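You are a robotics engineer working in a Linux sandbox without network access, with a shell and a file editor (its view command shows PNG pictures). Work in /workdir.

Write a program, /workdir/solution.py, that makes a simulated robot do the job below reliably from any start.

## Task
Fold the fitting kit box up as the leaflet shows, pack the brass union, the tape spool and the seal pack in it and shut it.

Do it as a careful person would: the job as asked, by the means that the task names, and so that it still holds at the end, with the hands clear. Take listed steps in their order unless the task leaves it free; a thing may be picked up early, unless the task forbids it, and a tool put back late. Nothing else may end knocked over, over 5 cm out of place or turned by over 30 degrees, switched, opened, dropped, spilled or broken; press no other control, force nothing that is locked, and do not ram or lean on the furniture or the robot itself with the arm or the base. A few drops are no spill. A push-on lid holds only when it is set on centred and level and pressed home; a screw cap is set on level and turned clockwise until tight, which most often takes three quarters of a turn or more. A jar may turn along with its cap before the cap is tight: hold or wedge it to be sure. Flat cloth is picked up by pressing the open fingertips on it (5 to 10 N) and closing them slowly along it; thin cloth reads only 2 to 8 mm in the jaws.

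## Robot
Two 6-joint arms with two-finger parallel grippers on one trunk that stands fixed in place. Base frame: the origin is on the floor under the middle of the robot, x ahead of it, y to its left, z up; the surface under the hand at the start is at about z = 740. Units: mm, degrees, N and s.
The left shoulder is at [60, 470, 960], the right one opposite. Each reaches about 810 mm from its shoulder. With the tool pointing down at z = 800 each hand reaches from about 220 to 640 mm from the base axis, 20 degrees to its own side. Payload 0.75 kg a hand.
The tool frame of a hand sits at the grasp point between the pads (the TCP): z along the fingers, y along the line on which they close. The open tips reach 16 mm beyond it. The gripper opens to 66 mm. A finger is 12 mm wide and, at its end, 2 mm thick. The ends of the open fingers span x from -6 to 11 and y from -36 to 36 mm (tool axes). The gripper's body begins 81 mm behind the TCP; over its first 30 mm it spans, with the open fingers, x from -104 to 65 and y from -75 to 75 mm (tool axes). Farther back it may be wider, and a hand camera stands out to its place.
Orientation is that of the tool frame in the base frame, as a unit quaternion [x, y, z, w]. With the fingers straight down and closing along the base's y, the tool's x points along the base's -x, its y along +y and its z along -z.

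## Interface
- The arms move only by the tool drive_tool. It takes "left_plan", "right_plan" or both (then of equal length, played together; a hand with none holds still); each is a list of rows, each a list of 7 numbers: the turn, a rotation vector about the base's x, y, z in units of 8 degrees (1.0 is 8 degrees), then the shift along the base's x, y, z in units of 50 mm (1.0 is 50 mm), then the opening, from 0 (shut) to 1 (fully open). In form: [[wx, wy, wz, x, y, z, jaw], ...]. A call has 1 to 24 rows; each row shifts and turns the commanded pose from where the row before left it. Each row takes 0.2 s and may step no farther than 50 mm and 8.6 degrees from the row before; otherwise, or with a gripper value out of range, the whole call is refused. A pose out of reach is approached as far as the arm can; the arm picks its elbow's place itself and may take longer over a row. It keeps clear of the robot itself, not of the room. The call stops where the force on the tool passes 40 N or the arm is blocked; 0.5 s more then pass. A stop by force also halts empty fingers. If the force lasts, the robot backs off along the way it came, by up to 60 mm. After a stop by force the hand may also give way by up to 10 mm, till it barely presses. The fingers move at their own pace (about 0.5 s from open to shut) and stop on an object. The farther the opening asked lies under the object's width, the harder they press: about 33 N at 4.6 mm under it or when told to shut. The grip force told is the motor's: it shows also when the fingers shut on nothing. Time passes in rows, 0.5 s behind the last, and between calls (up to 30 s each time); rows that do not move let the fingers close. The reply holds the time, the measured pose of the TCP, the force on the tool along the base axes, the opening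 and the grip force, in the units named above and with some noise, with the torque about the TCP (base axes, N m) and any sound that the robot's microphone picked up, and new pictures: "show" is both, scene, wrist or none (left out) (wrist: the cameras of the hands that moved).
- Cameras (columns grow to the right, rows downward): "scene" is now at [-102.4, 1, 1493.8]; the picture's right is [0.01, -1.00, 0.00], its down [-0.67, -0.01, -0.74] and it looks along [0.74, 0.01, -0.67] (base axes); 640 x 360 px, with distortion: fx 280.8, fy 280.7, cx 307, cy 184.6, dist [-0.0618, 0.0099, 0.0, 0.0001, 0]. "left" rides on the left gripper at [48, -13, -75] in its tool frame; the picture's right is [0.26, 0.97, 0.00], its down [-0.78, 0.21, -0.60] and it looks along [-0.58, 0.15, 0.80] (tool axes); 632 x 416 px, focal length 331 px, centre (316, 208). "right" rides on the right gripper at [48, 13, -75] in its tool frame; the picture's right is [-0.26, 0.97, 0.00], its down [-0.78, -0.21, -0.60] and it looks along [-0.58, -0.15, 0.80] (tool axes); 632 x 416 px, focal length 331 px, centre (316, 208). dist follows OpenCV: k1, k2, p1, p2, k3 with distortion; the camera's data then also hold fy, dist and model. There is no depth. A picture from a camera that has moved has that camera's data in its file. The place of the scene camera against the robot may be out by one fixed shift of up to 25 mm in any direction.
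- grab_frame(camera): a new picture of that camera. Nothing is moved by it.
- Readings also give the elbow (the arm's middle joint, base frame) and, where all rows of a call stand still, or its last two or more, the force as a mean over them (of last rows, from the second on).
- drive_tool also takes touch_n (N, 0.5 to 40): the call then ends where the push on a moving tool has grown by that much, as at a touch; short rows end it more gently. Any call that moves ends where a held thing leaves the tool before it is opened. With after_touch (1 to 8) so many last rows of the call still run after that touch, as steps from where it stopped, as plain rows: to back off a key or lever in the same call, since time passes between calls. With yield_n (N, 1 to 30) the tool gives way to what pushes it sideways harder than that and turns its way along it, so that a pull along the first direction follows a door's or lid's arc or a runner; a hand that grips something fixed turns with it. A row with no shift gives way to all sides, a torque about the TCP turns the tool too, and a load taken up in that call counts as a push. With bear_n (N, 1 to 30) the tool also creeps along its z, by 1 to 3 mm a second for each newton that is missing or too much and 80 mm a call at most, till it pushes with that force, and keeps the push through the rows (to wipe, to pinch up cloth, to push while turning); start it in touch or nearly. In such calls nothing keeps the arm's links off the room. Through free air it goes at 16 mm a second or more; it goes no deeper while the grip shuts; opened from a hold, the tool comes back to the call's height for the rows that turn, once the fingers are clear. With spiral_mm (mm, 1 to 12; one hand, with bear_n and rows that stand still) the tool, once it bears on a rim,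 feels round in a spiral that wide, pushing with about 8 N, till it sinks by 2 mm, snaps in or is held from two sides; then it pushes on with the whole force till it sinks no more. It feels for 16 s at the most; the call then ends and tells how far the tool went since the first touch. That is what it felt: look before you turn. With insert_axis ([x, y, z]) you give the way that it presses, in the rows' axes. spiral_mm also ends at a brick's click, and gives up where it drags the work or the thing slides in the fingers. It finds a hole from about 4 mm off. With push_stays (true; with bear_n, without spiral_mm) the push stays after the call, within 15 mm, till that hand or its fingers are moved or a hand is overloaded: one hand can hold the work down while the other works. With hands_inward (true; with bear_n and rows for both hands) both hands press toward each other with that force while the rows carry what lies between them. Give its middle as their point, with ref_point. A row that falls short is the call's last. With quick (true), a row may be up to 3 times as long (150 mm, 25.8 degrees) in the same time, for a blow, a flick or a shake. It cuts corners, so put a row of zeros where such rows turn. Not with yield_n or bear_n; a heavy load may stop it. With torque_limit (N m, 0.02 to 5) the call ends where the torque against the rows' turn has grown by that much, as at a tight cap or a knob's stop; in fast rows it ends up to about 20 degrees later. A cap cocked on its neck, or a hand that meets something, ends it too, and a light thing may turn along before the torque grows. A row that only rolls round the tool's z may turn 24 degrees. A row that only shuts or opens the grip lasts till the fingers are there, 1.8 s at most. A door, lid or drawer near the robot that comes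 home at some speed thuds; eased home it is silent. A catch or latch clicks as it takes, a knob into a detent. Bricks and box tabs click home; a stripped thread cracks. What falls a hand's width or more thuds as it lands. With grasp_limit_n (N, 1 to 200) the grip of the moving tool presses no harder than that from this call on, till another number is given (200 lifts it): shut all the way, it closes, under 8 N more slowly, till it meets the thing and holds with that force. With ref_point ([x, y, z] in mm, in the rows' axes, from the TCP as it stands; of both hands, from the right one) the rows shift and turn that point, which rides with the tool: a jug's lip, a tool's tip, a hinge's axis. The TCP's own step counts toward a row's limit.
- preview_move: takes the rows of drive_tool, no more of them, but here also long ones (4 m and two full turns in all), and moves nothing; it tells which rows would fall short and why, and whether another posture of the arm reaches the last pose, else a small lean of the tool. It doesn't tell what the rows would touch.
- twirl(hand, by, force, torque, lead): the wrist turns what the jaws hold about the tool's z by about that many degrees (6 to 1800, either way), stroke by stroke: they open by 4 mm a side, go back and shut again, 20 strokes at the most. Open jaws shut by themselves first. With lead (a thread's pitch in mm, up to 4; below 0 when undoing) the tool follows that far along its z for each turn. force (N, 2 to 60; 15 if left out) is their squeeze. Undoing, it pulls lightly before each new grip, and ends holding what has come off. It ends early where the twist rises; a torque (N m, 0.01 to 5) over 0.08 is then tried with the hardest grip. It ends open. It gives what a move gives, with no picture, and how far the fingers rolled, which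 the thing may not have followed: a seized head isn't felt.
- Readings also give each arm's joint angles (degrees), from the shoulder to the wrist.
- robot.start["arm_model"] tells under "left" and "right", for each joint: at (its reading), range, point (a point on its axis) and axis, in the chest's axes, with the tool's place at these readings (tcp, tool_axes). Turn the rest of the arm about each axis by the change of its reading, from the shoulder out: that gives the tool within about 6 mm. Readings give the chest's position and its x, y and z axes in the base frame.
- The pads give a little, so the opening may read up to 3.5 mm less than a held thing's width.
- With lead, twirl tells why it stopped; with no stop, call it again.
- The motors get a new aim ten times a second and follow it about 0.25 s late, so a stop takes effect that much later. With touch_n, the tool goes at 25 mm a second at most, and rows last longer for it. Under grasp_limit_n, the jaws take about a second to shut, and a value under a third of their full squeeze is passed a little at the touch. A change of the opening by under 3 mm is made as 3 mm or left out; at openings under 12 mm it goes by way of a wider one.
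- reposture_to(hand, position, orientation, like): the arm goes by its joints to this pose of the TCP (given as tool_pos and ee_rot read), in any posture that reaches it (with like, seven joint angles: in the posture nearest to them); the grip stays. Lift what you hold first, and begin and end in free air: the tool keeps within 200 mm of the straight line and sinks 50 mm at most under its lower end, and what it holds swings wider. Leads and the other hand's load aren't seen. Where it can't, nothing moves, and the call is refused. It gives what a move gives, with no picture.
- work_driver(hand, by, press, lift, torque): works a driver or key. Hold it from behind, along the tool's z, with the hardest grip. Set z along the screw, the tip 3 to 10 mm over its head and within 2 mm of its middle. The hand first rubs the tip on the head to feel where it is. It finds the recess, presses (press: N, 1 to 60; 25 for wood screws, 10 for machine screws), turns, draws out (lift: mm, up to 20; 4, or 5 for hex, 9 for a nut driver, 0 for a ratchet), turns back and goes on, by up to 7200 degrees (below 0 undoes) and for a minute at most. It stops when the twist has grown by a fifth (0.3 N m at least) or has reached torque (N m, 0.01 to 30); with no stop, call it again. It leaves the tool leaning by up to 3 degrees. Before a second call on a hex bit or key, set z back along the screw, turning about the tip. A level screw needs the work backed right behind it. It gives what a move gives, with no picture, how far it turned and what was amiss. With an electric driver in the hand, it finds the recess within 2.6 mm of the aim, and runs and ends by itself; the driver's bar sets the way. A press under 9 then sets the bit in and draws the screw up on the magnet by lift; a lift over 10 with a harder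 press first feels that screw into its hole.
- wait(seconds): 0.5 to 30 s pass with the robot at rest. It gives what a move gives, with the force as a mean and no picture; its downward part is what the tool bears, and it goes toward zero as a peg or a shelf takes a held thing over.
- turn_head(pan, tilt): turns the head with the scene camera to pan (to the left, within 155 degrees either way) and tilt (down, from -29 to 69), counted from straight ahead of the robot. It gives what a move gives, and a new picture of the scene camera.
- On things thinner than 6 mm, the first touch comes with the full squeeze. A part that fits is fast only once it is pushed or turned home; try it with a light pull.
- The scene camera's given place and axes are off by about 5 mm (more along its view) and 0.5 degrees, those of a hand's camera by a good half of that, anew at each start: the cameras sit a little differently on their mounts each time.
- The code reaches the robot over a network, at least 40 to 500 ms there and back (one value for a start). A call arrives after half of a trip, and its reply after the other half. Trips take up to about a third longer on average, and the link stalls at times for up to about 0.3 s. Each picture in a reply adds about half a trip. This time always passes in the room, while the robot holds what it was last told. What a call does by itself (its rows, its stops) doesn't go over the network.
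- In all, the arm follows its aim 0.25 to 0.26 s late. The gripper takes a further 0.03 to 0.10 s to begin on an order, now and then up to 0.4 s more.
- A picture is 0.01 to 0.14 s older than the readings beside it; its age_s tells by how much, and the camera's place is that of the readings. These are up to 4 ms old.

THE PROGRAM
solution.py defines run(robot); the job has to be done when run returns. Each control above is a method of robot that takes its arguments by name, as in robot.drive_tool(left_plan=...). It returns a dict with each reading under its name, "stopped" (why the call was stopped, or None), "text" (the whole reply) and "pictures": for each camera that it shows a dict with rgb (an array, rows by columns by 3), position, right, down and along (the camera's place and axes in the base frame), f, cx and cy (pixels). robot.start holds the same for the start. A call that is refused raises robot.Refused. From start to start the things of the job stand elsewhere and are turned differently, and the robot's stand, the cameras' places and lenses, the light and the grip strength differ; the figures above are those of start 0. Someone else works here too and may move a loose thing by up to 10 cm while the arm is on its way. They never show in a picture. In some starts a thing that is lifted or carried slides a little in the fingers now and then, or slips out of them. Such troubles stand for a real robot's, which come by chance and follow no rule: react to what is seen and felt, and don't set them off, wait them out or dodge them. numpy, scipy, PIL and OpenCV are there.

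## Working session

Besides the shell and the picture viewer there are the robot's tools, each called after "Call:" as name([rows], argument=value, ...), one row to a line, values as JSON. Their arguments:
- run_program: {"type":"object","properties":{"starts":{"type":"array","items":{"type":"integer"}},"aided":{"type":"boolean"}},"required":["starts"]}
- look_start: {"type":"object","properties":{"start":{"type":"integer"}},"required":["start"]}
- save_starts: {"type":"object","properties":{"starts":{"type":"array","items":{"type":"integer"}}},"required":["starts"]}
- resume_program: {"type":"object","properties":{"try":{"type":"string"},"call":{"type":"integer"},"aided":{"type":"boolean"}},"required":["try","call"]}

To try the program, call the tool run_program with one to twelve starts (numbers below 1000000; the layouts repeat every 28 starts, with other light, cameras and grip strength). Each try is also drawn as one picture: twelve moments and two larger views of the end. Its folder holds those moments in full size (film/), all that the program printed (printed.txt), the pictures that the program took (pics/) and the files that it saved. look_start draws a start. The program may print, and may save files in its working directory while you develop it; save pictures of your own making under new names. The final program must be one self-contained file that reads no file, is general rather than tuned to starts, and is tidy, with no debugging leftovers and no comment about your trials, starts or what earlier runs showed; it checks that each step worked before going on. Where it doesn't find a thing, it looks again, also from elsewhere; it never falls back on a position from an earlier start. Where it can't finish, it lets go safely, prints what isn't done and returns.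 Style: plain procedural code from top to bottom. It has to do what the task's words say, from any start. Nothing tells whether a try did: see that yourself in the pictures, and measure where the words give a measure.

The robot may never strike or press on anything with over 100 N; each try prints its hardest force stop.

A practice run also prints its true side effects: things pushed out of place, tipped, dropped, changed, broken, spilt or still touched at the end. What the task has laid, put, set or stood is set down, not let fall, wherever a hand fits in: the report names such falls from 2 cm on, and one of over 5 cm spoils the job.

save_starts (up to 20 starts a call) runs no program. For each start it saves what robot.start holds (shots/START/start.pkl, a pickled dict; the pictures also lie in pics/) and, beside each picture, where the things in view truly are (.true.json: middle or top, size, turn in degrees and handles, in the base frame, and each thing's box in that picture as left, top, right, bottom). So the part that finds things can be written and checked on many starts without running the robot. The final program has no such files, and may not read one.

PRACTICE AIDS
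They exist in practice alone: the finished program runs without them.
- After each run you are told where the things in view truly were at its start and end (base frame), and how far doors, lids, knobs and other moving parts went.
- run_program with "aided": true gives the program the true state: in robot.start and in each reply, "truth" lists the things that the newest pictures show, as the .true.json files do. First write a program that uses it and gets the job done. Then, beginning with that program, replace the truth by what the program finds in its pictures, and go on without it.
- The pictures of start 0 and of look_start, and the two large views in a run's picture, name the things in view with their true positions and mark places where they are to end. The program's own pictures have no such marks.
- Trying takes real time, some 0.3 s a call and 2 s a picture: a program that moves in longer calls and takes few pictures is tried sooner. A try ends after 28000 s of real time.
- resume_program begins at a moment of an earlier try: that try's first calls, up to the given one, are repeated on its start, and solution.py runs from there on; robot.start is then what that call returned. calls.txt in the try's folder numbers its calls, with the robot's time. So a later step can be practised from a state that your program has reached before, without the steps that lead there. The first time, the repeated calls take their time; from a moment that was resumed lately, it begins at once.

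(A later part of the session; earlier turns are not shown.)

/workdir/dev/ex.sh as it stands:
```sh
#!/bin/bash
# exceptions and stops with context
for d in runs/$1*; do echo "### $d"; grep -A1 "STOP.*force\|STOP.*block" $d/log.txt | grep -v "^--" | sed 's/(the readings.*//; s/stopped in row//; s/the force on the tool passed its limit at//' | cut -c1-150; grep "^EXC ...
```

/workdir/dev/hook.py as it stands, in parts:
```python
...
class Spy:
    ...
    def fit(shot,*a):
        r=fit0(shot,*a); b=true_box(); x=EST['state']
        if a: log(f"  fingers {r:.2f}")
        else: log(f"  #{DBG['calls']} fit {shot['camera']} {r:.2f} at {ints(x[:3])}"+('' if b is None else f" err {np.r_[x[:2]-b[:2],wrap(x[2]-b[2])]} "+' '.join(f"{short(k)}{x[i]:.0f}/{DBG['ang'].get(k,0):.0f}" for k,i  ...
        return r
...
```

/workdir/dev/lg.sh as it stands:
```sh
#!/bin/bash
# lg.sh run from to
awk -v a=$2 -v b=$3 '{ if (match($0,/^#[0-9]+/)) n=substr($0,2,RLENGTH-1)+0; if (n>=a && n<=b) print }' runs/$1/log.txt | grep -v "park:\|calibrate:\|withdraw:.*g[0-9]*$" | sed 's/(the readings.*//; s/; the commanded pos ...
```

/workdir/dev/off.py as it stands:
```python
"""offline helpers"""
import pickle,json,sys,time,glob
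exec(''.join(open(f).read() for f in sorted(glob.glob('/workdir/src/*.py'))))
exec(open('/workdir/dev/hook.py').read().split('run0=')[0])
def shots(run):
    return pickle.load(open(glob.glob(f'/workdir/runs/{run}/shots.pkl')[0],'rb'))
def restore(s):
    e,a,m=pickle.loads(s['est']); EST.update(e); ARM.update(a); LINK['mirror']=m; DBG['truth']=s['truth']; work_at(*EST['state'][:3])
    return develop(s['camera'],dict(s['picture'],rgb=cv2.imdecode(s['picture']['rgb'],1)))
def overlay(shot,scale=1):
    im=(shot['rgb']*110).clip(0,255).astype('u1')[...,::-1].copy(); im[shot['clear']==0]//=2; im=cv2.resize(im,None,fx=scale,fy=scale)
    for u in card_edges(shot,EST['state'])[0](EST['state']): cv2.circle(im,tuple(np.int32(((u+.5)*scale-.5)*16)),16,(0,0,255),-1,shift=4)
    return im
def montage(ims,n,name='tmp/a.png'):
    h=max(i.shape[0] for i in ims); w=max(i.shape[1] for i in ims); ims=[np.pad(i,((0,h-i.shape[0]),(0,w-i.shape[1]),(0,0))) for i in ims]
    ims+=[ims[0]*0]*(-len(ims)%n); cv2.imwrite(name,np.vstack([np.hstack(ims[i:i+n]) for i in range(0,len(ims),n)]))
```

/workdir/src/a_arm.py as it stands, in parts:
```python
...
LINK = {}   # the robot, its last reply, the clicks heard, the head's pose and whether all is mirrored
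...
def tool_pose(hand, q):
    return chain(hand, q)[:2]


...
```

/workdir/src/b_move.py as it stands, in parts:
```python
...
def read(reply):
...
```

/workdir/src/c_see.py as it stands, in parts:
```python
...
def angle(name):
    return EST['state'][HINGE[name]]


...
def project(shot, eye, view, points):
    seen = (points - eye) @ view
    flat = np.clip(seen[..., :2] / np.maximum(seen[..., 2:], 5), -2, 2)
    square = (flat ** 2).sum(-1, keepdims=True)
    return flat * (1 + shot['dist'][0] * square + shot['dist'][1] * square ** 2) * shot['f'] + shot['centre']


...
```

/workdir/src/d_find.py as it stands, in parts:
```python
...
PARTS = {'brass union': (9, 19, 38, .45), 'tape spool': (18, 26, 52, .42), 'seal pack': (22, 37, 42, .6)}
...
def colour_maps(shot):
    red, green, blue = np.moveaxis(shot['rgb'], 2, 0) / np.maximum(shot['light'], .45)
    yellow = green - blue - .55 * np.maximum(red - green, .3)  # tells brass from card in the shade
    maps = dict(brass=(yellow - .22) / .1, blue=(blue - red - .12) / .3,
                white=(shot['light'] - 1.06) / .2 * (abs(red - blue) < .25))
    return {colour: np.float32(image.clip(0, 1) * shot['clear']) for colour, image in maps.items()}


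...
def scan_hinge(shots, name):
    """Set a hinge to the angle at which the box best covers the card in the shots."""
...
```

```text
truly, at the start (base frame, mm): fitting kit box middle [474.0, 144.0, 741.0], turned 179.0 degrees; brass union middle [611.0, 360.0, 752.0], turned 4.0 degrees; fitting kit box inside top [474.0, 142.0, 743.0], turned 179.0 degrees; tape spool middle [436.0, 420.0, 749.0], turned -39.0 degrees; seal pack middle [439.0, -268.0, 751.0], turned -70.0 degrees; fitting kit box right front ear middle [369.0, 253.0, 741.0], turned to -0.0 degrees (shut 90.0, open 0.0); fitting kit box right lid wing middle [374.0, -67.0, 741.0], turned to 0.0 degrees (shut 90.0, open 0.0); fitting kit box right back ear middle [365.0, 39.0, 741.0], turned to 0.0 degrees (shut 90.0, open 0.0); fitting kit box wall top middle [476.0, 280.0, 741.0], turned to -0.0 degrees (shut 90.0, open 0.0); fitting kit box inner wall middle [477.0, 308.0, 741.0], turned to -0.0 degrees (shut 90.0, open 0.0); fitting kit box front wall middle [476.0, 251.0, 741.0], turned to -0.0 degrees (shut 90.0, open 0.0); fitting kit box right side middle [367.0, 146.0, 741.0], turned to -0.0 degrees (shut 90.0, open 0.0); fitting kit box lid middle [471.0, -65.0, 741.0], turned to 0.0 degrees (shut 90.0, open 0.0); fitting kit box back wall middle [472.0, 36.0, 741.0], turned to -0.0 degrees (shut 90.0, open 0.0); fitting kit box lid flap middle [469.0, -163.0, 741.0], turned to 0.0 degrees (shut 90.0, open 0.0); fitting kit box left front ear middle [583.0, 249.0, 741.0], turned to -0.0 degrees (shut 90.0, open 0.0)
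truly, at the end (base frame, mm): fitting kit box middle [381.0, 17.0, 741.0], turned -178.0 degrees; brass union middle [351.0, 50.0, 755.0], turned -74.0 degrees; fitting kit box inside top [381.0, 15.0, 743.0], turned -178.0 degrees; tape spool middle [411.0, 52.0, 752.0], turned -118.0 degrees; seal pack middle [353.0, -19.0, 754.0], turned 90.0 degrees; fitting kit box wall top middle [379.0, 95.0, 793.0], turned to 88.6 degrees (shut 90.0, open 0.0); fitting kit box front wall middle [379.0, 98.0, 767.0], turned to 89.4 degrees (shut 90.0, open 0.0); fitting kit box inner wall middle [379.0, 91.0, 768.0], turned to 90.6 degrees (shut 90.0, open 0.0); fitting kit box back wall middle [384.0, -66.0, 767.0], turned to 87.6 degrees (shut 90.0, open 0.0); fitting kit box lid middle [382.0, 10.0, 790.0], turned to 94.4 degrees (shut 90.0, open 0.0); fitting kit box right side middle [300.0, 14.0, 767.0], turned to 90.5 degrees (shut 90.0, open 0.0); fitting kit box left side middle [463.0, 19.0, 767.0], turned to 89.7 degrees (shut 90.0, open 0.0)
truly, parts that move: fitting kit box right front ear turns from 90 (shut) to 0 (open) degrees: -0 at the start, -51.8 to 154.2 on the way, 89.6 at the end; fitting kit box right lid wing turns from 90 (shut) to 0 (open) degrees: 0 at the start, 0 to 163.9 on the way, 93.4 at the end; fitting kit box right back ear turns from 90 (shut) to 0 (open) degrees: 0 at the start, -51.7 to 154.5 on the way, 89.5 at the end; fitting kit box wall top turns from 90 (shut) to 0 (open) degrees: -0 at the start, -0 to 96.9 on the way, 88.6 at the end; fitting kit box inner wall turns from 90 (shut) to 0 (open) degrees: -0 at the start, -0 to 110.5 on the way, 90.6 at the end; fitting kit box front wall turns from 90 (shut) to 0 (open) degrees: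 -0 at the start, -0.1 to 90.5 on the way, 89.4 at the end; fitting kit box right side turns from 90 (shut) to 0 (open) degrees: -0 at the start, -0 to 152.8 on the way, 90.5 at the end; fitting kit box lid turns from 90 (shut) to 0 (open) degrees: 0 at the start, -2.6 to 94.4 on the way, 94.4 at the end
The box is folded, packed and shut.

start 12: the program ran to its end; ended at 874 s after 362 calls; force stops 0; side effects: none; picture: runs/060_start12/film.png
truly, at the start (base frame, mm): fitting kit box middle [436.0, 48.0, 741.0], turned -167.0 degrees; brass union middle [517.0, 301.0, 752.0], turned 56.0 degrees; fitting kit box inside top [436.0, 47.0, 743.0], turned -167.0 degrees; tape spool middle [355.0, 296.0, 749.0], turned -123.0 degrees; seal pack middle [507.0, -359.0, 751.0], turned 49.0 degrees; fitting kit box right lid wing middle [389.0, -180.0, 741.0], turned to 0.0 degrees (shut 90.0, open 0.0); fitting kit box right back ear middle [355.0, -80.0, 741.0], turned to 0.0 degrees (shut 90.0, open 0.0); fitting kit box lid middle [482.0, -156.0, 741.0], turned to 0.0 degrees (shut 90.0, open 0.0); fitting kit box back wall middle [460.0, -56.0, 741.0], turned to -0.0 degrees (shut 90.0, open 0.0); fitting kit box lid flap middle [504.0, -251.0, 741.0], turned to 0.0 degrees (shut 90.0, open 0.0); fitting kit box right side middle [331.0, 25.0, 741.0], turned to -0.0 degrees (shut 90.0, open 0.0); fitting kit box left lid wing middle [577.0, -138.0, 741.0], turned to 0.0 degrees (shut 90.0, open 0.0); fitting kit box left back ear middle [564.0, -32.0, 741.0], turned to 0.0 degrees (shut 90.0, open 0.0); fitting kit box inner wall middle [399.0, 209.0, 741.0], turned to -0.0 degrees (shut 90.0, open 0.0); fitting kit box wall top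 middle [406.0, 181.0, 741.0], turned to -0.0 degrees (shut 90.0, open 0.0); fitting kit box front wall middle [412.0, 153.0, 741.0], turned to -0.0 degrees (shut 90.0, open 0.0)
truly, at the end (base frame, mm): fitting kit box middle [388.0, 16.0, 741.0], turned -177.0 degrees; brass union middle [356.0, 46.0, 755.0], turned -11.0 degrees; fitting kit box inside top [388.0, 14.0, 743.0], turned -177.0 degrees; tape spool middle [417.0, 49.0, 752.0], turned 160.0 degrees; seal pack middle [358.0, -21.0, 754.0], turned 92.0 degrees; fitting kit box wall top middle [384.0, 95.0, 793.0], turned to 87.3 degrees (shut 90.0, open 0.0); fitting kit box front wall middle [384.0, 98.0, 767.0], turned to 89.4 degrees (shut 90.0, open 0.0); fitting kit box inner wall middle [385.0, 91.0, 768.0], turned to 91.9 degrees (shut 90.0, open 0.0); fitting kit box back wall middle [392.0, -66.0, 767.0], turned to 87.7 degrees (shut 90.0, open 0.0); fitting kit box right back ear middle [338.0, -65.0, 767.0], turned to 89.5 degrees (shut 90.0, open 0.0); fitting kit box lid middle [388.0, 9.0, 789.0], turned to 94.6 degrees (shut 90.0, open 0.0); fitting kit box right side middle [306.0, 13.0, 767.0], turned to 90.0 degrees (shut 90.0, open 0.0); fitting kit box left side middle [469.0, 20.0, 767.0], turned to 89.7 degrees (shut 90.0, open 0.0)
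truly, parts that move: fitting kit box right lid wing turns from 90 (shut) to 0 (open) degrees: 0 at the start, -0.3 to 157.4 on the way, 92.8 at the end; fitting kit box right back ear turns from 90 (shut) to 0 (open) degrees: 0 at the start, -72.4 to 153.5 on the way, 89.5 at the end; fitting kit box lid turns from 90 (shut) to 0 (open) degrees: 0 at the start, -1.9 to 94.6 on the way, 94.6 at the end; fitting kit box back wall turns from 90 (shut) to 0 (open) degrees: -0 at the start, -2.7 to 90.5 on the way, 87.7 at the end; fitting kit box lid flap turns from 90 (shut) to 0 (open) degrees: 0 at the start, -13.6 to 126.8 on the way, 85.1 at the end; fitting kit box right side turns from 90 (shut) to 0 (open) degrees: -0 at the start, -0 to 159 on the way, 90 at the end; fitting kit box left lid wing turns from 90 (shut) to 0 (open) degrees: 0 at the start, 0 to 148.9 on the way, 88 at the end; fitting kit box left back ear turns from 90 (shut) to 0 (open) degrees: 0 at the start, -42.3 to 153.1 on the way, 89.5 at the end
The box is folded, packed and shut.

start 15: the program ran to its end; ended at 820 s after 335 calls; force stops 0; side effects: none; picture: runs/060_start15/film.png
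truly, at the start (base frame, mm): fitting kit box middle [401.0, 95.0, 741.0], turned 160.0 degrees; brass union middle [613.0, 299.0, 752.0], turned 163.0 degrees; fitting kit box inside top [401.0, 94.0, 743.0], turned 160.0 degrees; tape spool middle [445.0, 389.0, 749.0], turned -78.0 degrees; seal pack middle [396.0, -283.0, 751.0], turned 156.0 degrees; fitting kit box lid middle [330.0, -101.0, 741.0], turned to 0.0 degrees (shut 90.0, open 0.0); fitting kit box back wall middle [365.0, -6.0, 741.0], turned to -0.0 degrees (shut 90.0, open 0.0); fitting kit box left lid wing middle [419.0, -138.0, 741.0], turned to 0.0 degrees (shut 90.0, open 0.0); fitting kit box right lid wing middle [238.0, -71.0, 741.0], turned to 0.0 degrees (shut 90.0, open 0.0); fitting kit box left back ear middle [465.0, -42.0, 741.0], turned to 0.0 degrees (shut 90.0, open 0.0); fitting kit box lid flap middle [296.0, -193.0, 741.0], turned to 0.0 degrees (shut 90.0, open 0.0); fitting kit box right back ear middle [264.0, 32.0, 741.0], turned to 0.0 degrees (shut 90.0, open 0.0); fitting kit box left side middle [502.0, 58.0, 741.0], turned to -0.0 degrees (shut 90.0, open 0.0); fitting kit box right side middle [301.0, 132.0, 741.0], turned to -0.0 degrees (shut 90.0, open 0.0); fitting kit box right front ear middle [338.0, 233.0, 741.0], turned to -0.0 degrees (shut 90.0, open 0.0); fitting kit box front wall middle [438.0, 196.0, 741.0], turned to -0.0 degrees (shut 90.0, open 0.0)
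truly, at the end (base frame, mm): fitting kit box middle [389.0, 12.0, 741.0], turned -178.0 degrees; brass union middle [357.0, 43.0, 755.0], turned 91.0 degrees; fitting kit box inside top [389.0, 10.0, 743.0], turned -178.0 degrees; tape spool middle [419.0, 41.0, 752.0], turned -161.0 degrees; seal pack middle [362.0, -32.0, 754.0], turned -88.0 degrees; fitting kit box wall top middle [387.0, 91.0, 793.0], turned to 89.6 degrees (shut 90.0, open 0.0); fitting kit box front wall middle [387.0, 94.0, 767.0], turned to 89.4 degrees (shut 90.0, open 0.0); fitting kit box inner wall middle [387.0, 87.0, 767.0], turned to 89.6 degrees (shut 90.0, open 0.0); fitting kit box back wall middle [392.0, -70.0, 767.0], turned to 87.7 degrees (shut 90.0, open 0.0); fitting kit box lid middle [389.0, 5.0, 790.0], turned to 94.0 degrees (shut 90.0, open 0.0); fitting kit box right side middle [308.0, 10.0, 767.0], turned to 89.7 degrees (shut 90.0, open 0.0); fitting kit box right lid wing middle [315.0, 6.0, 771.0], turned to 97.1 degrees (shut 90.0, open 0.0); fitting kit box left side middle [471.0, 14.0, 767.0], turned to 89.7 degrees (shut 90.0, open 0.0)
truly, parts that move: fitting kit box lid turns from 90 (shut) to 0 (open) degrees: 0 at the start, -2.5 to 94 on the way, 94 at the end; fitting kit box back wall turns from 90 (shut) to 0 (open) degrees: -0 at the start, -2.8 to 90.5 on the way, 87.7 at the end; fitting kit box left lid wing turns from 90 (shut) to 0 (open) degrees: 0 at the start, 0 to 162.1 on the way, 95 at the end; fitting kit box right lid wing turns from 90 (shut) to 0 (open) degrees: 0 at the start, 0 to 165 on the way, 97.1 at the end; fitting kit box left back ear turns from 90 (shut) to 0 (open) degrees: 0 at the start, -33 to 152.7 on the way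, 90.1 at the end; fitting kit box lid flap turns from 90 (shut) to 0 (open) degrees: 0 at the start, -15.7 to 129.7 on the way, 85.8 at the end; fitting kit box right back ear turns from 90 (shut) to 0 (open) degrees: 0 at the start, -39.4 to 154.1 on the way, 90 at the end; fitting kit box left side turns from 90 (shut) to 0 (open) degrees: -0 at the start, -0 to 148.1 on the way, 89.7 at the end
The box is folded, packed and shut.

start 16: the program ran to its end; ended at 751 s after 319 calls; force stops 0; side effects: none; picture: runs/060_start16/film.png
truly, at the start (base frame, mm): fitting kit box middle [375.0, 116.0, 741.0], turned 159.0 degrees; brass union middle [532.0, 298.0, 752.0], turned 163.0 degrees; fitting kit box inside top [374.0, 115.0, 743.0], turned 159.0 degrees; tape spool middle [363.0, 408.0, 749.0], turned 139.0 degrees; seal pack middle [397.0, -334.0, 751.0], turned 42.0 degrees; fitting kit box right front ear middle [314.0, 255.0, 741.0], turned to -0.0 degrees (shut 90.0, open 0.0); fitting kit box wall top middle [424.0, 243.0, 741.0], turned to -0.0 degrees (shut 90.0, open 0.0); fitting kit box front wall middle [414.0, 216.0, 741.0], turned to -0.0 degrees (shut 90.0, open 0.0); fitting kit box inner wall middle [435.0, 270.0, 741.0], turned to 0.0 degrees (shut 90.0, open 0.0); fitting kit box back wall middle [335.0, 16.0, 741.0], turned to -0.0 degrees (shut 90.0, open 0.0); fitting kit box lid middle [298.0, -79.0, 741.0], turned to 0.0 degrees (shut 90.0, open 0.0); fitting kit box left lid wing middle [387.0, -117.0, 741.0], turned to 0.0 degrees (shut 90.0, open 0.0); fitting kit box left back ear middle [435.0, -22.0, 741.0], turned to 0.0 degrees (shut 90.0, open 0.0); fitting kit box right side middle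 [275.0, 155.0, 741.0], turned to -0.0 degrees (shut 90.0, open 0.0); fitting kit box left front ear middle [514.0, 177.0, 741.0], turned to -0.0 degrees (shut 90.0, open 0.0); fitting kit box right lid wing middle [207.0, -46.0, 741.0], turned to 0.0 degrees (shut 90.0, open 0.0)
truly, at the end (base frame, mm): fitting kit box middle [393.0, 14.0, 741.0], turned -179.0 degrees; brass union middle [360.0, 42.0, 755.0], turned 96.0 degrees; fitting kit box inside top [393.0, 13.0, 743.0], turned -179.0 degrees; tape spool middle [421.0, 49.0, 752.0], turned 64.0 degrees; seal pack middle [362.0, -21.0, 754.0], turned 91.0 degrees; fitting kit box wall top middle [391.0, 93.0, 793.0], turned to 89.4 degrees (shut 90.0, open 0.0); fitting kit box front wall middle [391.0, 96.0, 767.0], turned to 89.4 degrees (shut 90.0, open 0.0); fitting kit box inner wall middle [391.0, 89.0, 767.0], turned to 89.8 degrees (shut 90.0, open 0.0); fitting kit box back wall middle [395.0, -68.0, 767.0], turned to 87.7 degrees (shut 90.0, open 0.0); fitting kit box lid middle [393.0, 7.0, 790.0], turned to 94.4 degrees (shut 90.0, open 0.0); fitting kit box right side middle [311.0, 12.0, 767.0], turned to 89.7 degrees (shut 90.0, open 0.0); fitting kit box left side middle [475.0, 16.0, 767.0], turned to 89.7 degrees (shut 90.0, open 0.0); box leaflet middle [752.0, 129.0, 873.0], turned -98.0 degrees
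truly, parts that move: fitting kit box right front ear turns from 90 (shut) to 0 (open) degrees: -0 at the start, -31.2 to 153.8 on the way, 89.6 at the end; fitting kit box wall top turns from 90 (shut) to 0 (open) degrees: -0 at the start, -0 to 96.9 on the way, 89.4 at the end; fitting kit box front wall turns from 90 (shut) to 0 (open) degrees: -0 at the start, -0.1 to 90.5 on the way, 89.4 at the end; fitting kit box inner wall turns from 90 (shut) to 0 (open) degrees: 0 at the start, 0 to 106.9 on the way, 89.8 at the end; fitting kit box back wall turns from 90 (shut) to 0 (open) degrees: -0 at the start, -2.6 to 90.5 on the way, 87.7 at the end; fitting kit box lid turns from 90 (shut) to 0 (open) degrees: 0 at the start, -1.4 to 94.4 on the way, 94.4 at the end; fitting kit box left lid wing turns from 90 (shut) to 0 (open) degrees: 0 at the start, 0 to 154 on the way, 91.5 at the end; fitting kit box left back ear turns from 90 (shut) to 0 (open) degrees: 0 at the start, -30 to 152.9 on the way, 89.6 at the end
The box is folded, packed and shut.

start 17: the program ran to its end; ended at 224 s after 147 calls; force stops 0; side effects: none; picture: runs/060_start17/film.png
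truly, at the start (base frame, mm): fitting kit box middle [456.0, 99.0, 741.0], turned 162.0 degrees; brass union middle [516.0, 366.0, 752.0], turned 125.0 degrees; fitting kit box inside top [455.0, 97.0, 743.0], turned 162.0 degrees; tape spool middle [434.0, 344.0, 749.0], turned 10.0 degrees; seal pack middle [463.0, -337.0, 751.0], turned -33.0 degrees; fitting kit box right lid wing middle [298.0, -73.0, 741.0], turned to 0.0 degrees (shut 90.0, open 0.0); fitting kit box lid middle [391.0, -100.0, 741.0], turned to 0.0 degrees (shut 90.0, open 0.0); fitting kit box lid flap middle [361.0, -193.0, 741.0], turned to 0.0 degrees (shut 90.0, open 0.0); fitting kit box right back ear middle [321.0, 30.0, 741.0], turned to 0.0 degrees (shut 90.0, open 0.0); fitting kit box back wall middle [423.0, -3.0, 741.0], turned to -0.0 degrees (shut 90.0, open 0.0); fitting kit box left lid wing middle [482.0, -133.0, 741.0], turned to 0.0 degrees (shut 90.0, open 0.0); fitting kit box left back ear middle [524.0, -36.0, 741.0], turned to 0.0 degrees (shut 90.0, open 0.0); fitting kit box right side middle [354.0, 132.0, 741.0], turned to -0.0 degrees (shut 90.0, open 0.0); fitting kit box inner wall middle [507.0, 255.0, 741.0], turned to -0.0 degrees (shut 90.0, open 0.0); fitting kit box right front ear middle [387.0, 234.0, 741.0], turned to -0.0 degrees (shut 90.0, open 0.0); fitting kit box wall top middle [498.0, 228.0, 741.0], turned to -0.0 degrees (shut 90.0, open 0.0)
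truly, at the end (base frame, mm): fitting kit box middle [456.0, 99.0, 741.0], turned 162.0 degrees; brass union middle [516.0, 366.0, 752.0], turned 125.0 degrees; fitting kit box inside top [455.0, 97.0, 743.0], turned 162.0 degrees; tape spool middle [433.0, 348.0, 749.0], turned 9.0 degrees; seal pack middle [463.0, -337.0, 751.0], turned -33.0 degrees; fitting kit box right front ear middle [387.0, 234.0, 741.0], turned to -0.0 degrees (shut 90.0, open 0.0); fitting kit box inner wall middle [507.0, 255.0, 741.0], turned to -0.0 degrees (shut 90.0, open 0.0); fitting kit box lid flap middle [361.0, -193.0, 741.0], turned to 0.0 degrees (shut 90.0, open 0.0); fitting kit box wall top middle [498.0, 228.0, 741.0], turned to -0.0 degrees (shut 90.0, open 0.0); fitting kit box front wall middle [489.0, 201.0, 741.0], turned to -0.0 degrees (shut 90.0, open 0.0)
truly, parts that move: fitting kit box right lid wing turns from 90 (shut) to 0 (open) degrees: 0 at the start, 0 to 0 on the way, 0 at the end; fitting kit box lid turns from 90 (shut) to 0 (open) degrees: 0 at the start, 0 to 0 on the way, 0 at the end; fitting kit box lid flap turns from 90 (shut) to 0 (open) degrees: 0 at the start, 0 to 0 on the way, 0 at the end; fitting kit box right back ear turns from 90 (shut) to 0 (open) degrees: 0 at the start, 0 to 0 on the way, 0 at the end; fitting kit box back wall turns from 90 (shut) to 0 (open) degrees: -0 at the start, -0 to -0 on the way, -0 at the end; fitting kit box left lid wing turns from 90 (shut) to 0 (open) degrees: 0 at the start, 0 to 0 on the way, 0 at the end; fitting kit box left back ear turns from 90 (shut) to 0 (open) degrees: 0 at the start, 0 to 0 on the way, 0 at the end; fitting kit box right side turns from 90 (shut) to 0 (open) degrees: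 -0 at the start, -0 to -0 on the way, -0 at the end
Stopped, because the tape spool is not firmly in the hand.  Not done: clearing room for the blank; folding the sides up; folding the ears in; folding and locking the front wall; folding the back wall, the wings and the flap; packing the parts; shutting the lid.

start 18: the program ran to its end; ended at 777 s after 352 calls; force stops 0; side effects: none; picture: runs/060_start18/film.png
truly, at the start (base frame, mm): fitting kit box middle [443.0, 64.0, 741.0], turned -170.0 degrees; brass union middle [438.0, 319.0, 752.0], turned -173.0 degrees; fitting kit box inside top [444.0, 62.0, 743.0], turned -170.0 degrees; tape spool middle [319.0, 321.0, 749.0], turned -153.0 degrees; seal pack middle [566.0, -357.0, 751.0], turned 109.0 degrees; fitting kit box right back ear middle [357.0, -60.0, 741.0], turned to 0.0 degrees (shut 90.0, open 0.0); fitting kit box inner wall middle [414.0, 226.0, 741.0], turned to -0.0 degrees (shut 90.0, open 0.0); fitting kit box right lid wing middle [386.0, -162.0, 741.0], turned to 0.0 degrees (shut 90.0, open 0.0); fitting kit box wall top middle [419.0, 198.0, 741.0], turned to -0.0 degrees (shut 90.0, open 0.0); fitting kit box front wall middle [424.0, 170.0, 741.0], turned to -0.0 degrees (shut 90.0, open 0.0); fitting kit box back wall middle [462.0, -42.0, 741.0], turned to -0.0 degrees (shut 90.0, open 0.0); fitting kit box right side middle [338.0, 45.0, 741.0], turned to -0.0 degrees (shut 90.0, open 0.0); fitting kit box right front ear middle [319.0, 151.0, 741.0], turned to -0.0 degrees (shut 90.0, open 0.0); fitting kit box lid middle [480.0, -142.0, 741.0], turned to 0.0 degrees (shut 90.0, open 0.0); fitting kit box left front ear middle [530.0, 189.0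, 741.0], turned to -0.0 degrees (shut 90.0, open 0.0); fitting kit box lid flap middle [497.0, -238.0, 741.0], turned to 0.0 degrees (shut 90.0, open 0.0)
truly, at the end (base frame, mm): fitting kit box middle [389.0, 10.0, 741.0], turned -178.0 degrees; brass union middle [356.0, 39.0, 755.0], turned 116.0 degrees; fitting kit box inside top [389.0, 8.0, 743.0], turned -178.0 degrees; tape spool middle [419.0, 43.0, 752.0], turned 132.0 degrees; seal pack middle [360.0, -28.0, 754.0], turned -88.0 degrees; fitting kit box wall top middle [386.0, 88.0, 793.0], turned to 87.8 degrees (shut 90.0, open 0.0); fitting kit box front wall middle [386.0, 92.0, 767.0], turned to 89.4 degrees (shut 90.0, open 0.0); fitting kit box inner wall middle [386.0, 84.0, 768.0], turned to 91.4 degrees (shut 90.0, open 0.0); fitting kit box back wall middle [392.0, -73.0, 767.0], turned to 87.7 degrees (shut 90.0, open 0.0); fitting kit box lid middle [389.0, 3.0, 789.0], turned to 94.7 degrees (shut 90.0, open 0.0); fitting kit box right side middle [308.0, 7.0, 767.0], turned to 89.7 degrees (shut 90.0, open 0.0); fitting kit box left side middle [471.0, 13.0, 767.0], turned to 89.7 degrees (shut 90.0, open 0.0)
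truly, parts that move: fitting kit box right back ear turns from 90 (shut) to 0 (open) degrees: 0 at the start, -43.9 to 153.7 on the way, 89.5 at the end; fitting kit box inner wall turns from 90 (shut) to 0 (open) degrees: -0 at the start, -0 to 109.9 on the way, 91.4 at the end; fitting kit box right lid wing turns from 90 (shut) to 0 (open) degrees: 0 at the start, 0 to 158.4 on the way, 93.6 at the end; fitting kit box wall top turns from 90 (shut) to 0 (open) degrees: -0 at the start, -0 to 95.9 on the way, 87.8 at the end; fitting kit box front wall turns from 90 (shut) to 0 (open) degrees: -0 at the start, -0.1 to 90.5 on the way, 89.4 at the end; fitting kit box back wall turns from 90 (shut) to 0 (open) degrees: -0 at the start, -2.6 to 90.5 on the way, 87.7 at the end; fitting kit box right side turns from 90 (shut) to 0 (open) degrees: -0 at the start, -0 to 150.7 on the way, 89.7 at the end; fitting kit box right front ear turns from 90 (shut) to 0 (open) degrees: -0 at the start, -44 to 153.9 on the way, 89.6 at the end
The box is folded, packed and shut.
```

```bash
cd /workdir; dev/ex.sh 060; for d in runs/060*; do echo -n "$d: "; grep "^== " $d/log.txt | grep -v "drag_blank\|move_aside\|pack" | awk '{print $2}' | sed 's/(.*//' | uniq -c | awk '{printf "%s:%s ", $2,$1}'; echo -n " pack:"; grep -c "^== pack" $d/log.txt; done; dev/lg.sh 060_start17 22 62 130 | grep -v let_go
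```

```text
### runs/060_start0
STOP row 5 (left hand): force 44 N 
#266 757s pick:848 l[359 454 17] e[1 0 12] g66
### runs/060_start10
EXC move_aside RuntimeError('the seal pack is not firmly in the hand')
### runs/060_start11
### runs/060_start12
### runs/060_start15
### runs/060_start16
### runs/060_start17
EXC move_aside RuntimeError('the tape spool is not firmly in the hand')
EXC move_aside RuntimeError('the tape spool is not firmly in the hand')
EXC move_aside RuntimeError('the tape spool is not firmly in the hand')
EXC move_aside RuntimeError('the tape spool is not firmly in the hand')
EXC move_aside RuntimeError('the tape spool is not firmly in the hand')
EXC move_aside RuntimeError('the tape spool is not firmly in the hand')
### runs/060_start18
### runs/060_start23
### runs/060_start3
### runs/060_start4
### runs/060_start5
runs/060_start0: get_ready:1 fold_side:2 fold_ear:4 fold_front:1 raise_back:1 fold_wing:1 crease_wing:1 fold_wing:1 crease_wing:1 fold_flap:1 shut_lid:1  pack:10
runs/060_start10: get_ready:1 fold_side:2 fold_ear:4 fold_front:1 raise_back:1 fold_wing:1 crease_wing:1 fold_wing:1 crease_wing:1 fold_flap:1 shut_lid:1  pack:9
runs/060_start11: get_ready:1 fold_side:2 fold_ear:4 fold_front:1 raise_back:1 fold_wing:1 crease_wing:1 fold_wing:1 crease_wing:1 fold_flap:1 shut_lid:1  pack:9
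runs/060_start12: get_ready:1 fold_side:4 fold_ear:4 fold_front:1 raise_back:1 fold_wing:1 crease_wing:1 fold_wing:1 crease_wing:1 fold_flap:1 shut_lid:1  pack:9
runs/060_start15: get_ready:1 fold_side:2 fold_ear:4 fold_front:1 raise_back:1 fold_wing:1 crease_wing:1 fold_wing:1 crease_wing:1 fold_flap:1 shut_lid:1  pack:9
runs/060_start16: get_ready:1 fold_side:2 fold_ear:4 fold_front:1 raise_back:1 fold_wing:1 crease_wing:1 fold_wing:1 crease_wing:1 fold_flap:1 shut_lid:1  pack:9
runs/060_start17: get_ready:1  pack:0
runs/060_start18: get_ready:1 fold_side:2 fold_ear:4 fold_front:1 raise_back:1 fold_wing:1 crease_wing:1 fold_wing:1 crease_wing:1 fold_flap:1 shut_lid:1  pack:9
runs/060_start23: get_ready:1 fold_side:2 fold_ear:4 fold_front:1 raise_back:1 fold_wing:1 crease_wing:1 fold_wing:1 crease_wing:1 fold_flap:1 shut_lid:1  pack:9
runs/060_start3: get_ready:1 fold_side:2 fold_ear:4 fold_front:1 raise_back:1 fold_wing:1 crease_wing:1 fold_wing:1 crease_wing:1 fold_flap:1 shut_lid:1  pack:9
runs/060_start4: get_ready:1 fold_side:2 fold_ear:4 fold_front:2 raise_back:1 fold_wing:1 crease_wing:1 fold_wing:1 crease_wing:1 fold_flap:1 shut_lid:1  pack:9
runs/060_start5: get_ready:1 fold_side:2 fold_ear:4 fold_front:1 raise_back:1 fold_wing:1 crease_wing:1 fold_wing:1 crease_wing:1 fold_flap:1 shut_lid:1  pack:9
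#24 fit right 0.77 at 451 104 163 err [-5. 5.1 0.6]
#26 fit scene 0.89 at 451 104 162 err [-5.1 4.9 0.4]
-> None
== move_aside('brass union',) call 26
match scene brass union 0.81 [508 369 0] err -8 3
-> True
== move_aside('tape spool',) call 27
match scene tape spool 0.66 [427 348 0] err -7 4
match scene brass union 0.81 [508 369 0] err -8 3
match scene seal pack 0.88 [463 -333 324] err 0 4
#30 73s pick:836 l[428 349 75] e[1 1 0] g66
match left tape spool 0.78 [427 348 0] err -7 4
#32 74s pick:845 l[426 349 39] e[-1 1 -1] g66
#33 76s pick:848 l[427 348 5] e[-1 1 -1] g66
#34 78s pick:850 l[425 348 3] e[-3 1 -2] g51
spot 315 156
#36 80s pick:853 l[427 347 23] e[-1 0 -0] g51 tape [435 342 768 0]
spot 323 171
EXC move_aside RuntimeError('the tape spool is not firmly in the hand')
#47 fit scene 0.89 at 451 104 162 err [-5. 5. 0.5]
== move_aside('tape spool',) call 47
match scene tape spool 0.67 [427 345 0] err -7 2
match scene brass union 0.81 [508 369 0] err -8 3
match scene seal pack 0.88 [463 -333 324] err 0 4
#50 98s pick:836 l[428 345 74] e[1 0 -1] g65
match left tape spool 0.78 [428 347 0] err -6 4
#52 100s pick:845 l[427 345 39] e[-1 -2 -1] g65
#53 102s pick:848 l[428 346 5] e[-1 -2 -0] g65
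#54 104s pick:850 l[428 347 5] e[-1 -2 -1] g51
spot 318 149
#56 106s pick:853 l[427 348 22] e[-2 -1 -1] g51 tape [433 344 766 0]
spot 325 163
EXC move_aside RuntimeError('the tape spool is not firmly in the hand')
```

```bash
cd /workdir; cat > tmp/v1.py <<'E'
exec(open('dev/off.py').read())
ims=[]
S=shots('060_start17')
for s in S:
    if s['call'] in (35,37,55,57) and s['camera']=='left':
        sh=restore(s); m=colour_maps(sh); im=(sh['rgb']*110).clip(0,255).astype('u1')[...,::-1].copy(); im[...,2]=np.maximum(im[...,2],(255*(m['brass']+m['blue'])).clip(0,255))
        c=project(sh,sh['eye'],sh['view'],np.array([0,0,10.])); cv2.circle(im,tuple(np.int32(c)),140,(0,255,0))
        ims.append(cv2.resize(im,None,fx=.7,fy=.7))
montage(ims,2)
E
python3 tmp/v1.py; n=$(grep -n "STOP row 5" runs/060_start0/log.txt | cut -d: -f1); sed -n "$((n-10)),$((n+14))p" runs/060_start0/log.txt | grep -v "park\|let_go" | cut -c1-150; grep -h -A2 "^spot" runs/059*/log.txt runs/060*/log.txt | grep "^spot" | awk '{if (NR%2) {a=$2;b=$3} else printf "%.0f ", sqrt(($2-a)^2+($3-b)^2)}'
```

```text
match scene brass union 0.93 [352 30 0] err 3 1
-> True
== pack('tape spool', {'brass union': array([ 30, -28])}) call 259
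#260 fit scene 0.98 at 384 5 183 err [ 3.5 1.3 -0.1] flap55/62 s-87/91 e-+96/90
match scene tape spool 0.67 [355 453 0] err 0 0
match scene brass union 0.93 [352 30 0] err 3 1
match scene seal pack 0.81 [535 -381 261] err 4 2
#263 753s pick:836 l[353 455 72] e[-2 2 -3] g66
match left tape spool 0.79 [358 454 0] err 3 1
#265 755s pick:845 l[358 454 39] e[0 0 -1] g66 tape [384 495 749 0]
STOP row 5 (left hand): force 44 N (the readings
#266 757s pick:848 l[359 454 17] e[1 0 12] g66
EXC pack RuntimeError('stopped in row 5 (left hand): the force on the tool passed its limit at 44 N (the readings are from after the stop); the comman
#272 fit scene 0.98 at 384 5 183 err [ 3.6 1.3 -0.1] flap55/62 s-87/91 e-+96/90
== pack('tape spool', {'brass union': array([ 30, -28])}) call 272
#273 fit scene 0.98 at 384 5 183 err [ 3.6 1.3 -0.1] flap55/62 s-87/91 e-+96/90
match scene tape spool 0.69 [385 495 0] err 0 -1
match scene brass union 0.93 [352 30 0] err 3 1
match scene seal pack 0.81 [535 -381 261] err 4 2
#276 776s pick:836 l[384 496 72] e[-1 1 -3] g66
1 1 0 3 0 1 0 3 2 0 0 1 0 0 1 1 0 0 0 1 0 1 1 0 2 1 312 67 8 57 53 40 32 11 43 100 54 8 47 66 358 0 1 0 0 3 1 0 1 0 1 1 0 1 1 0 0 1 0 1 1 0 1 1 0 17 16 17 15 17 17 1 1 0 2 1 0 3 4 0 1 0 0 1 0 1 1 0 1 1 1 0 1 1 1 
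```

View /workdir/tmp/a.png

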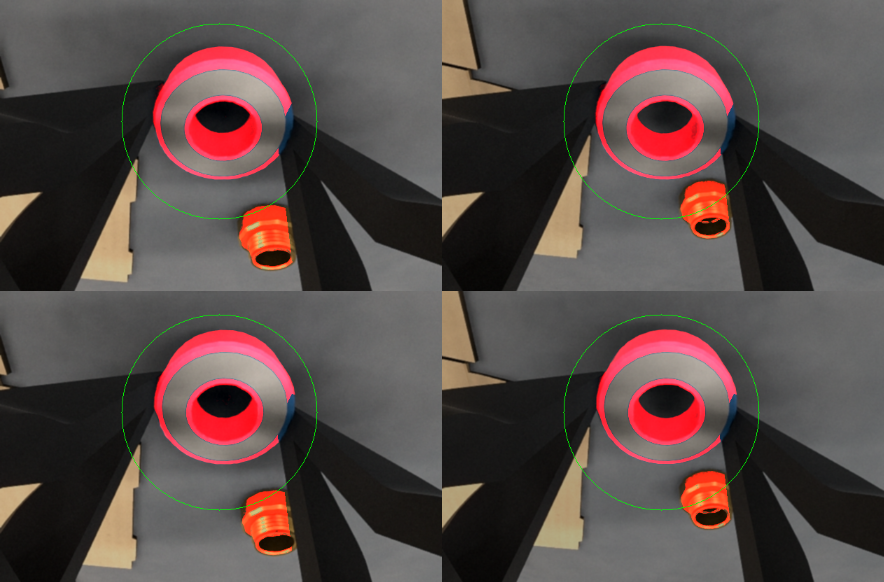

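```bash
cd /workdir; cat > tmp/v2.py <<'E'
exec(open('dev/off.py').read())
res={}
for run in sorted(glob.glob('runs/05[6-9]*')+glob.glob('runs/060*')):
    S=[s for s in shots(run[5:]) if s['camera']!='scene']
    for a,b in zip(S,S[1:]):
        A,B=pickle.loads(a['est'])[1][a['camera']],pickle.loads(b['est'])[1][b['camera']]
        if a['camera']==b['camera'] and b['call']-a['call']==2 and A['grip']==0 and B['grip']==0 and B['width']>12:
            sa=restore(a); p=tool_pose(a['camera'],A['read'])[0]; mir=LINK['mirror']
            n=min((n for n in PARTS if n in a['truth']),key=lambda n:np.linalg.norm(mir@a['truth'][n]['centre']-p))
            col='brass' if n[0]=='b' else 'blue'
            ma=colour_maps(sa)[col]; sb=restore(b); mb=colour_maps(sb)[col]
            c,r=project(sa,sa['eye'],sa['view'],np.array([0,0,10.])); R,C=np.indices(ma.shape); w=np.hypot(C-c,R-r)<120
            dz=b['truth'][n]['centre'][2]-a['truth'][n]['centre'][2]-(tool_pose(a['camera'],B['read'])[0][2]-p[2])
            res.setdefault(n,[]).append((round(float(np.minimum(ma,mb)[w].sum()/(ma[w].sum()+1)),2),round(dz),run[5:].replace('_start','/')))
for n,v in res.items(): print(n,len(v),sorted(v)[:7])
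E
python3 tmp/v2.py; grep -n -A3 "== fold_side\|lift_edge" runs/060_start12/log.txt | grep -v "^--" | cut -c1-170 | head -60
```

```text
seal pack 44 [(0.96, 0, '059/7'), (0.97, -1, '060/15'), (0.97, 0, '060/4'), (0.97, 1, '060/4'), (0.98, 0, '059/25'), (0.98, 0, '059/8'), (0.99, -1, '059/14')]
brass union 34 [(0.93, -1, '058/25'), (0.93, 0, '059/25'), (0.93, 0, '059/7'), (0.93, 0, '060/18'), (0.94, -1, '058/25'), (0.94, -1, '060/18'), (0.95, -1, '060/4')]
tape spool 38 [(0.97, -1, '058/19'), (0.97, 0, '059/9'), (0.97, 1, '058/9'), (0.98, -1, '060/17'), (0.98, -1, '060/17'), (0.98, 0, '058/1'), (0.98, 0, '059/14')]
68:== fold_side(('side', 1), array([434.9, 5. , 184. ])) call 56
69-== drag_blank(array([434.9, 5. , 184. ]),) call 56
70-#57 125s hover:939 l[-2 -116 92] e[-2 -1 -1] g0 r[2 216 91] e[2 1 -2] g0 box[-2 -2 0]
71-#58 fit scene 0.92 at 435 46 193 err [-1.1 -2.4 -0.2]
83:#69 147s lift_edge:1012 l[139 -22 -0] e[1 -2 -0] g66 box[-1 -3 0]
84:#70 150s lift_edge:1023 l[125 -24 21] e[-2 -4 -3] g66 r[-52 36 3] e[-2 1 0] g0 box[-4 -3 -1] s+=25
85:#71 151s lift_edge:1023 l[121 -24 27] e[-3 -4 1] g66 r[-52 36 3] e[-2 1 0] g0 box[-4 -3 -1] s+=32
86:#72 152s lift_edge:1027 l[140 -22 27] e[0 2 -0] g66 r[-52 36 3] e[-2 1 0] g0 box[-4 -3 -1] s+=11
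87-#74 fit left 0.98 at 440 11 184 err [-1. -1.1 -0.3]
88-#74 fit scene 0.87 at 440 11 184 err [-1. -1.4 -0.3]
89-#76 162s fold_side:1055 l[49 -19 26] e[0 1 4] g66 r[-51 37 3] e[-3 1 -0] g0 Fl24 box[-2 -2 0] s+=144 e+-=-18 e++=-18
95:== fold_side(('side', 1), array([434.9, 5. , 184. ])) call 80
96-== drag_blank(array([434.9, 5. , 184. ]),) call 80
97--> None
98-#81 180s hover:939 l[111 -18 80] e[4 2 0] g66 r[-49 36 92] e[1 1 -1] g0 box[-1 -2 0]
108:== fold_side(('side', 1), array([434.9, 5. , 184. ])) call 90
109-== drag_blank(array([434.9, 5. , 184. ]),) call 90
110--> None
111-#91 212s hover:939 l[106 -22 79] e[-1 -2 -1] g66 r[-49 35 90] e[1 0 -3] g0 box[-1 -2 0]
121:== fold_side(('side', -1), array([385., 5., 184.])) call 100
122-== drag_blank(array([385., 5., 184.]),) call 100
123-#101 245s hover:939 l[1 -117 93] e[1 -2 0] g0 r[-1 217 93] e[-1 2 -0] g0 box[-1 -2 0]
124-#102 fit scene 0.94 at 441 12 184 err [-0.9 -2.1 -0.3] s+82/95 e+--34/-40 e++-31/-40
138:#115 271s lift_edge:1012 l[-138 -22 1] e[1 -2 1] g65 Fr22 box[-2 -3 0]
139:#116 274s lift_edge:1023 l[-127 -24 24] e[-1 -4 -1] g66 r[50 35 3] e[0 0 0] g0 Fl22 Fr23 box[-1 -3 0] s-=26
140:#117 276s lift_edge:1027 l[-145 -25 23] e[-1 -1 -1] g66 r[50 34 3] e[0 -1 0] g0 Fr23 box[-1 -3 0] s-=7
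141-#119 fit left 1.00 at 387 7 185 err [ 0.1 -2.3 -0.3] s+89/95 e++-35/-40
142-#119 fit scene 0.97 at 387 7 185 err [-0. -1.9 -0.3] s+90/95 e++-36/-40
143-#121 285s fold_side:1055 l[-52 -20 26] e[-3 0 4] g66 r[51 34 3] e[0 -2 0] g0 box[0 -4 1] s-=141 e--=-12 e-+=-12
210:#177 459s lift_edge:1012 l[-1 -197 1] e[-1 -2 1] g66
211:#178 462s lift_edge:1023 l[7 -142 83] e[7 17 8] g66 r[-1 37 3] e[-1 -1 -0] g0 box[-2 -2 0] s-=89 top=-2 front=6 inner=-1
212:#179 464s lift_edge:1027 l[4 -183 82] e[-2 -1 -1] g66 r[-1 37 3] e[-1 -1 -0] g0 box[-2 -2 0]
213-#181 fit left 0.91 at 386 11 187 err [-0.2 -1.5 -0.1] s-85/89 e-+95/91
214-#181 fit scene 0.95 at 386 11 187 err [-0.3 -1.5 -0.2] s-85/89 e-+95/91
215-#183 474s raise_front:1133 l[1 -44 48] e[1 -3 -6] g56 r[-4 43 3] e[-5 4 -0] g0 box[-7 4 -2] top=92 front=90 inner=11 e+-=90 e-+=92
```

```bash
cd /workdir; sed -n '90,120p' runs/060_start12/log.txt | cut -c1-170; grep -h -A1 "lift_edge:1023" runs/059*/log.txt runs/060*/log.txt | grep "lift_edge:1023" | grep " l\[-\?[0-9] " | sed 's/r\[.*g0//' | cut -c1-110; cat > tmp/v1.py <<'E'
exec(open('dev/off.py').read())
ims=[]
S=shots('060_start12')
for s in S:
    if s['call'] in (80,90) and s['camera']=='scene':
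        sh=restore(s); ims.append(overlay(sh,3)[420:800,640:1200]); scan_hinge([sh],('side',1)); print(angle(('side',1)),fit(sh),angle(('side',1))); ims.append(overlay(sh,3)[420:800,640:1200])
montage(ims,2)
E
python3 tmp/v1.py
```

```text
#77 waited box[-2 -2 0] s+=154 e+-=-55 e++=-55
#78 174s withdraw:341 l[101 -51 119] e[1 -1 -1] g66 r[-48 39 115] e[-1 3 -5] g0 box[-1 -2 0] e+-=-28 s+=90 e++=-28
#79 177s withdraw:346 l[50 -275 162] e[1 -1 2] g66 r[89 286 163] e[-4 2 3] g66 box[-1 -2 -0]
#80 fit scene 0.99 at 441 10 184 err [-0.4 -2. -0.3] s+77/90 e+--23/-28 e++-22/-28
-> False
== fold_side(('side', 1), array([434.9, 5. , 184. ])) call 80
== drag_blank(array([434.9, 5. , 184. ]),) call 80
-> None
#81 180s hover:939 l[111 -18 80] e[4 2 0] g66 r[-49 36 92] e[1 1 -1] g0 box[-1 -2 0]
#83 fit scene 0.91 at 441 10 184 err [-0.4 -2.2 -0.3] s+79/90 e+--24/-28 e++-22/-28
#83 fit left 0.00 at 441 10 184 err [-0.4 -2.2 -0.3] s+79/90 e+--24/-28 e++-22/-28
#84 184s fold_side:1039 r[-52 34 3] e[-2 -1 0] g0 box[-1 -2 0]
#86 194s fold_side:1055 l[48 -23 19] e[-2 -3 -2] g66 r[-53 34 3] e[-3 -1 0] g0 box[-1 -2 0] s+=154 e+-=-54 e++=-54
#87 waited box[-1 -2 0] s+=159 e+-=-72 e++=-72
#88 206s withdraw:341 l[101 -51 120] e[1 -1 -0] g66 r[-50 36 116] e[0 1 -4] g0 box[-1 -2 0] e+-=-40 s+=95 e++=-40
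#89 208s withdraw:346 l[53 -272 160] e[1 2 -0] g66 r[91 283 157] e[-1 -2 -3] g66 box[-1 -2 0]
#90 fit scene 0.94 at 441 10 184 err [-0.6 -2. -0.3] s+71/95 e+--29/-40 e++-25/-40
-> False
== fold_side(('side', 1), array([434.9, 5. , 184. ])) call 90
== drag_blank(array([434.9, 5. , 184. ]),) call 90
-> None
#91 212s hover:939 l[106 -22 79] e[-1 -2 -1] g66 r[-49 35 90] e[1 0 -3] g0 box[-1 -2 0]
#93 fit scene 0.85 at 441 10 184 err [-0.6 -2.1 -0.3] s+73/95 e+--31/-40 e++-27/-40
#93 fit left 0.00 at 441 10 184 err [-0.6 -2.1 -0.3] s+73/95 e+--31/-40 e++-27/-40
#94 216s fold_side:1039 r[-52 37 3] e[-2 2 0] g0 box[-1 -2 0]
#96 225s fold_side:1055 l[45 -25 18] e[-4 -5 -4] g66 r[-52 36 3] e[-2 1 -0] g0 box[-1 -2 0] s+=158 e+-=-67 e++=-67
#97 waited box[-1 -3 0] s+=159 e+-=-72 e++=-72
#98 237s withdraw:341 l[102 -51 119] e[2 -1 -1] g66 r[-49 35 118] e[1 0 -2] g0 box[-2 -3 0] e+-=-40 s+=95 e++=-40
#99 239s withdraw:346 l[51 -275 163] e[0 -1 3] g66 r[89 283 162] e[-3 -1 2] g66 box[-2 -3 0]
#100 fit scene 0.97 at 441 11 184 err [-0.9 -2.2 -0.2] s+79/95 e+--32/-40 e++-28/-40
-> True
#144 422s lift_edge:1023 l[2 -147 82] e[2 12 7] g66  Fr23 box[3 0 0] inner=10 top=15 front=40
#170 468s lift_edge:1023 l[1 -145 82] e[1 13 8] g66  box[1 -4 0] inner=10 top=15 front=40
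#175 468s lift_edge:1023 l[2 -146 82] e[2 12 7] g66  Fr24 box[3 4 -0] inner=10 top=16 front=39
#178 462s lift_edge:1023 l[7 -142 83] e[7 17 8] g66  box[-2 -2 0] s-=89 top=-2 front=6 inner=-1
#154 394s lift_edge:1023 l[3 -145 81] e[3 14 7] g66  Fr24 box[-5 -2 0] inner=10 top=20 front=38
#139 350s lift_edge:1023 l[2 -146 81] e[2 13 7] g66  box[-4 -0 0] inner=11 top=21 front=37
#171 393s lift_edge:1023 l[1 -146 81] e[1 12 7] g66  Fr23 box[0 5 -0] inner=11 top=17 front=38
#147 361s lift_edge:1023 l[2 -145 81] e[2 13 7] g66  box[-4 -1 0] inner=10 top=19 front=37
#140 357s lift_edge:1023 l[3 -145 82] e[3 13 8] g66  Fr24 inner=10 top=13 front=42
#156 392s lift_edge:1023 l[6 -144 83] e[6 15 8] g66  box[-2 -0 0] top=2 inner=-2
#179 437s lift_edge:1023 l[3 -146 83] e[3 12 8] g66  Fr22 inner=10 top=15 front=40
#164 471s lift_edge:1023 l[7 -140 84] e[7 18 9] g66  box[-4 -3 1] top=-2 front=8 inner=-1
75.0 0.9924242424242424 77.01976529244641
70.0 0.9368029739776952 70.7776875569259
```

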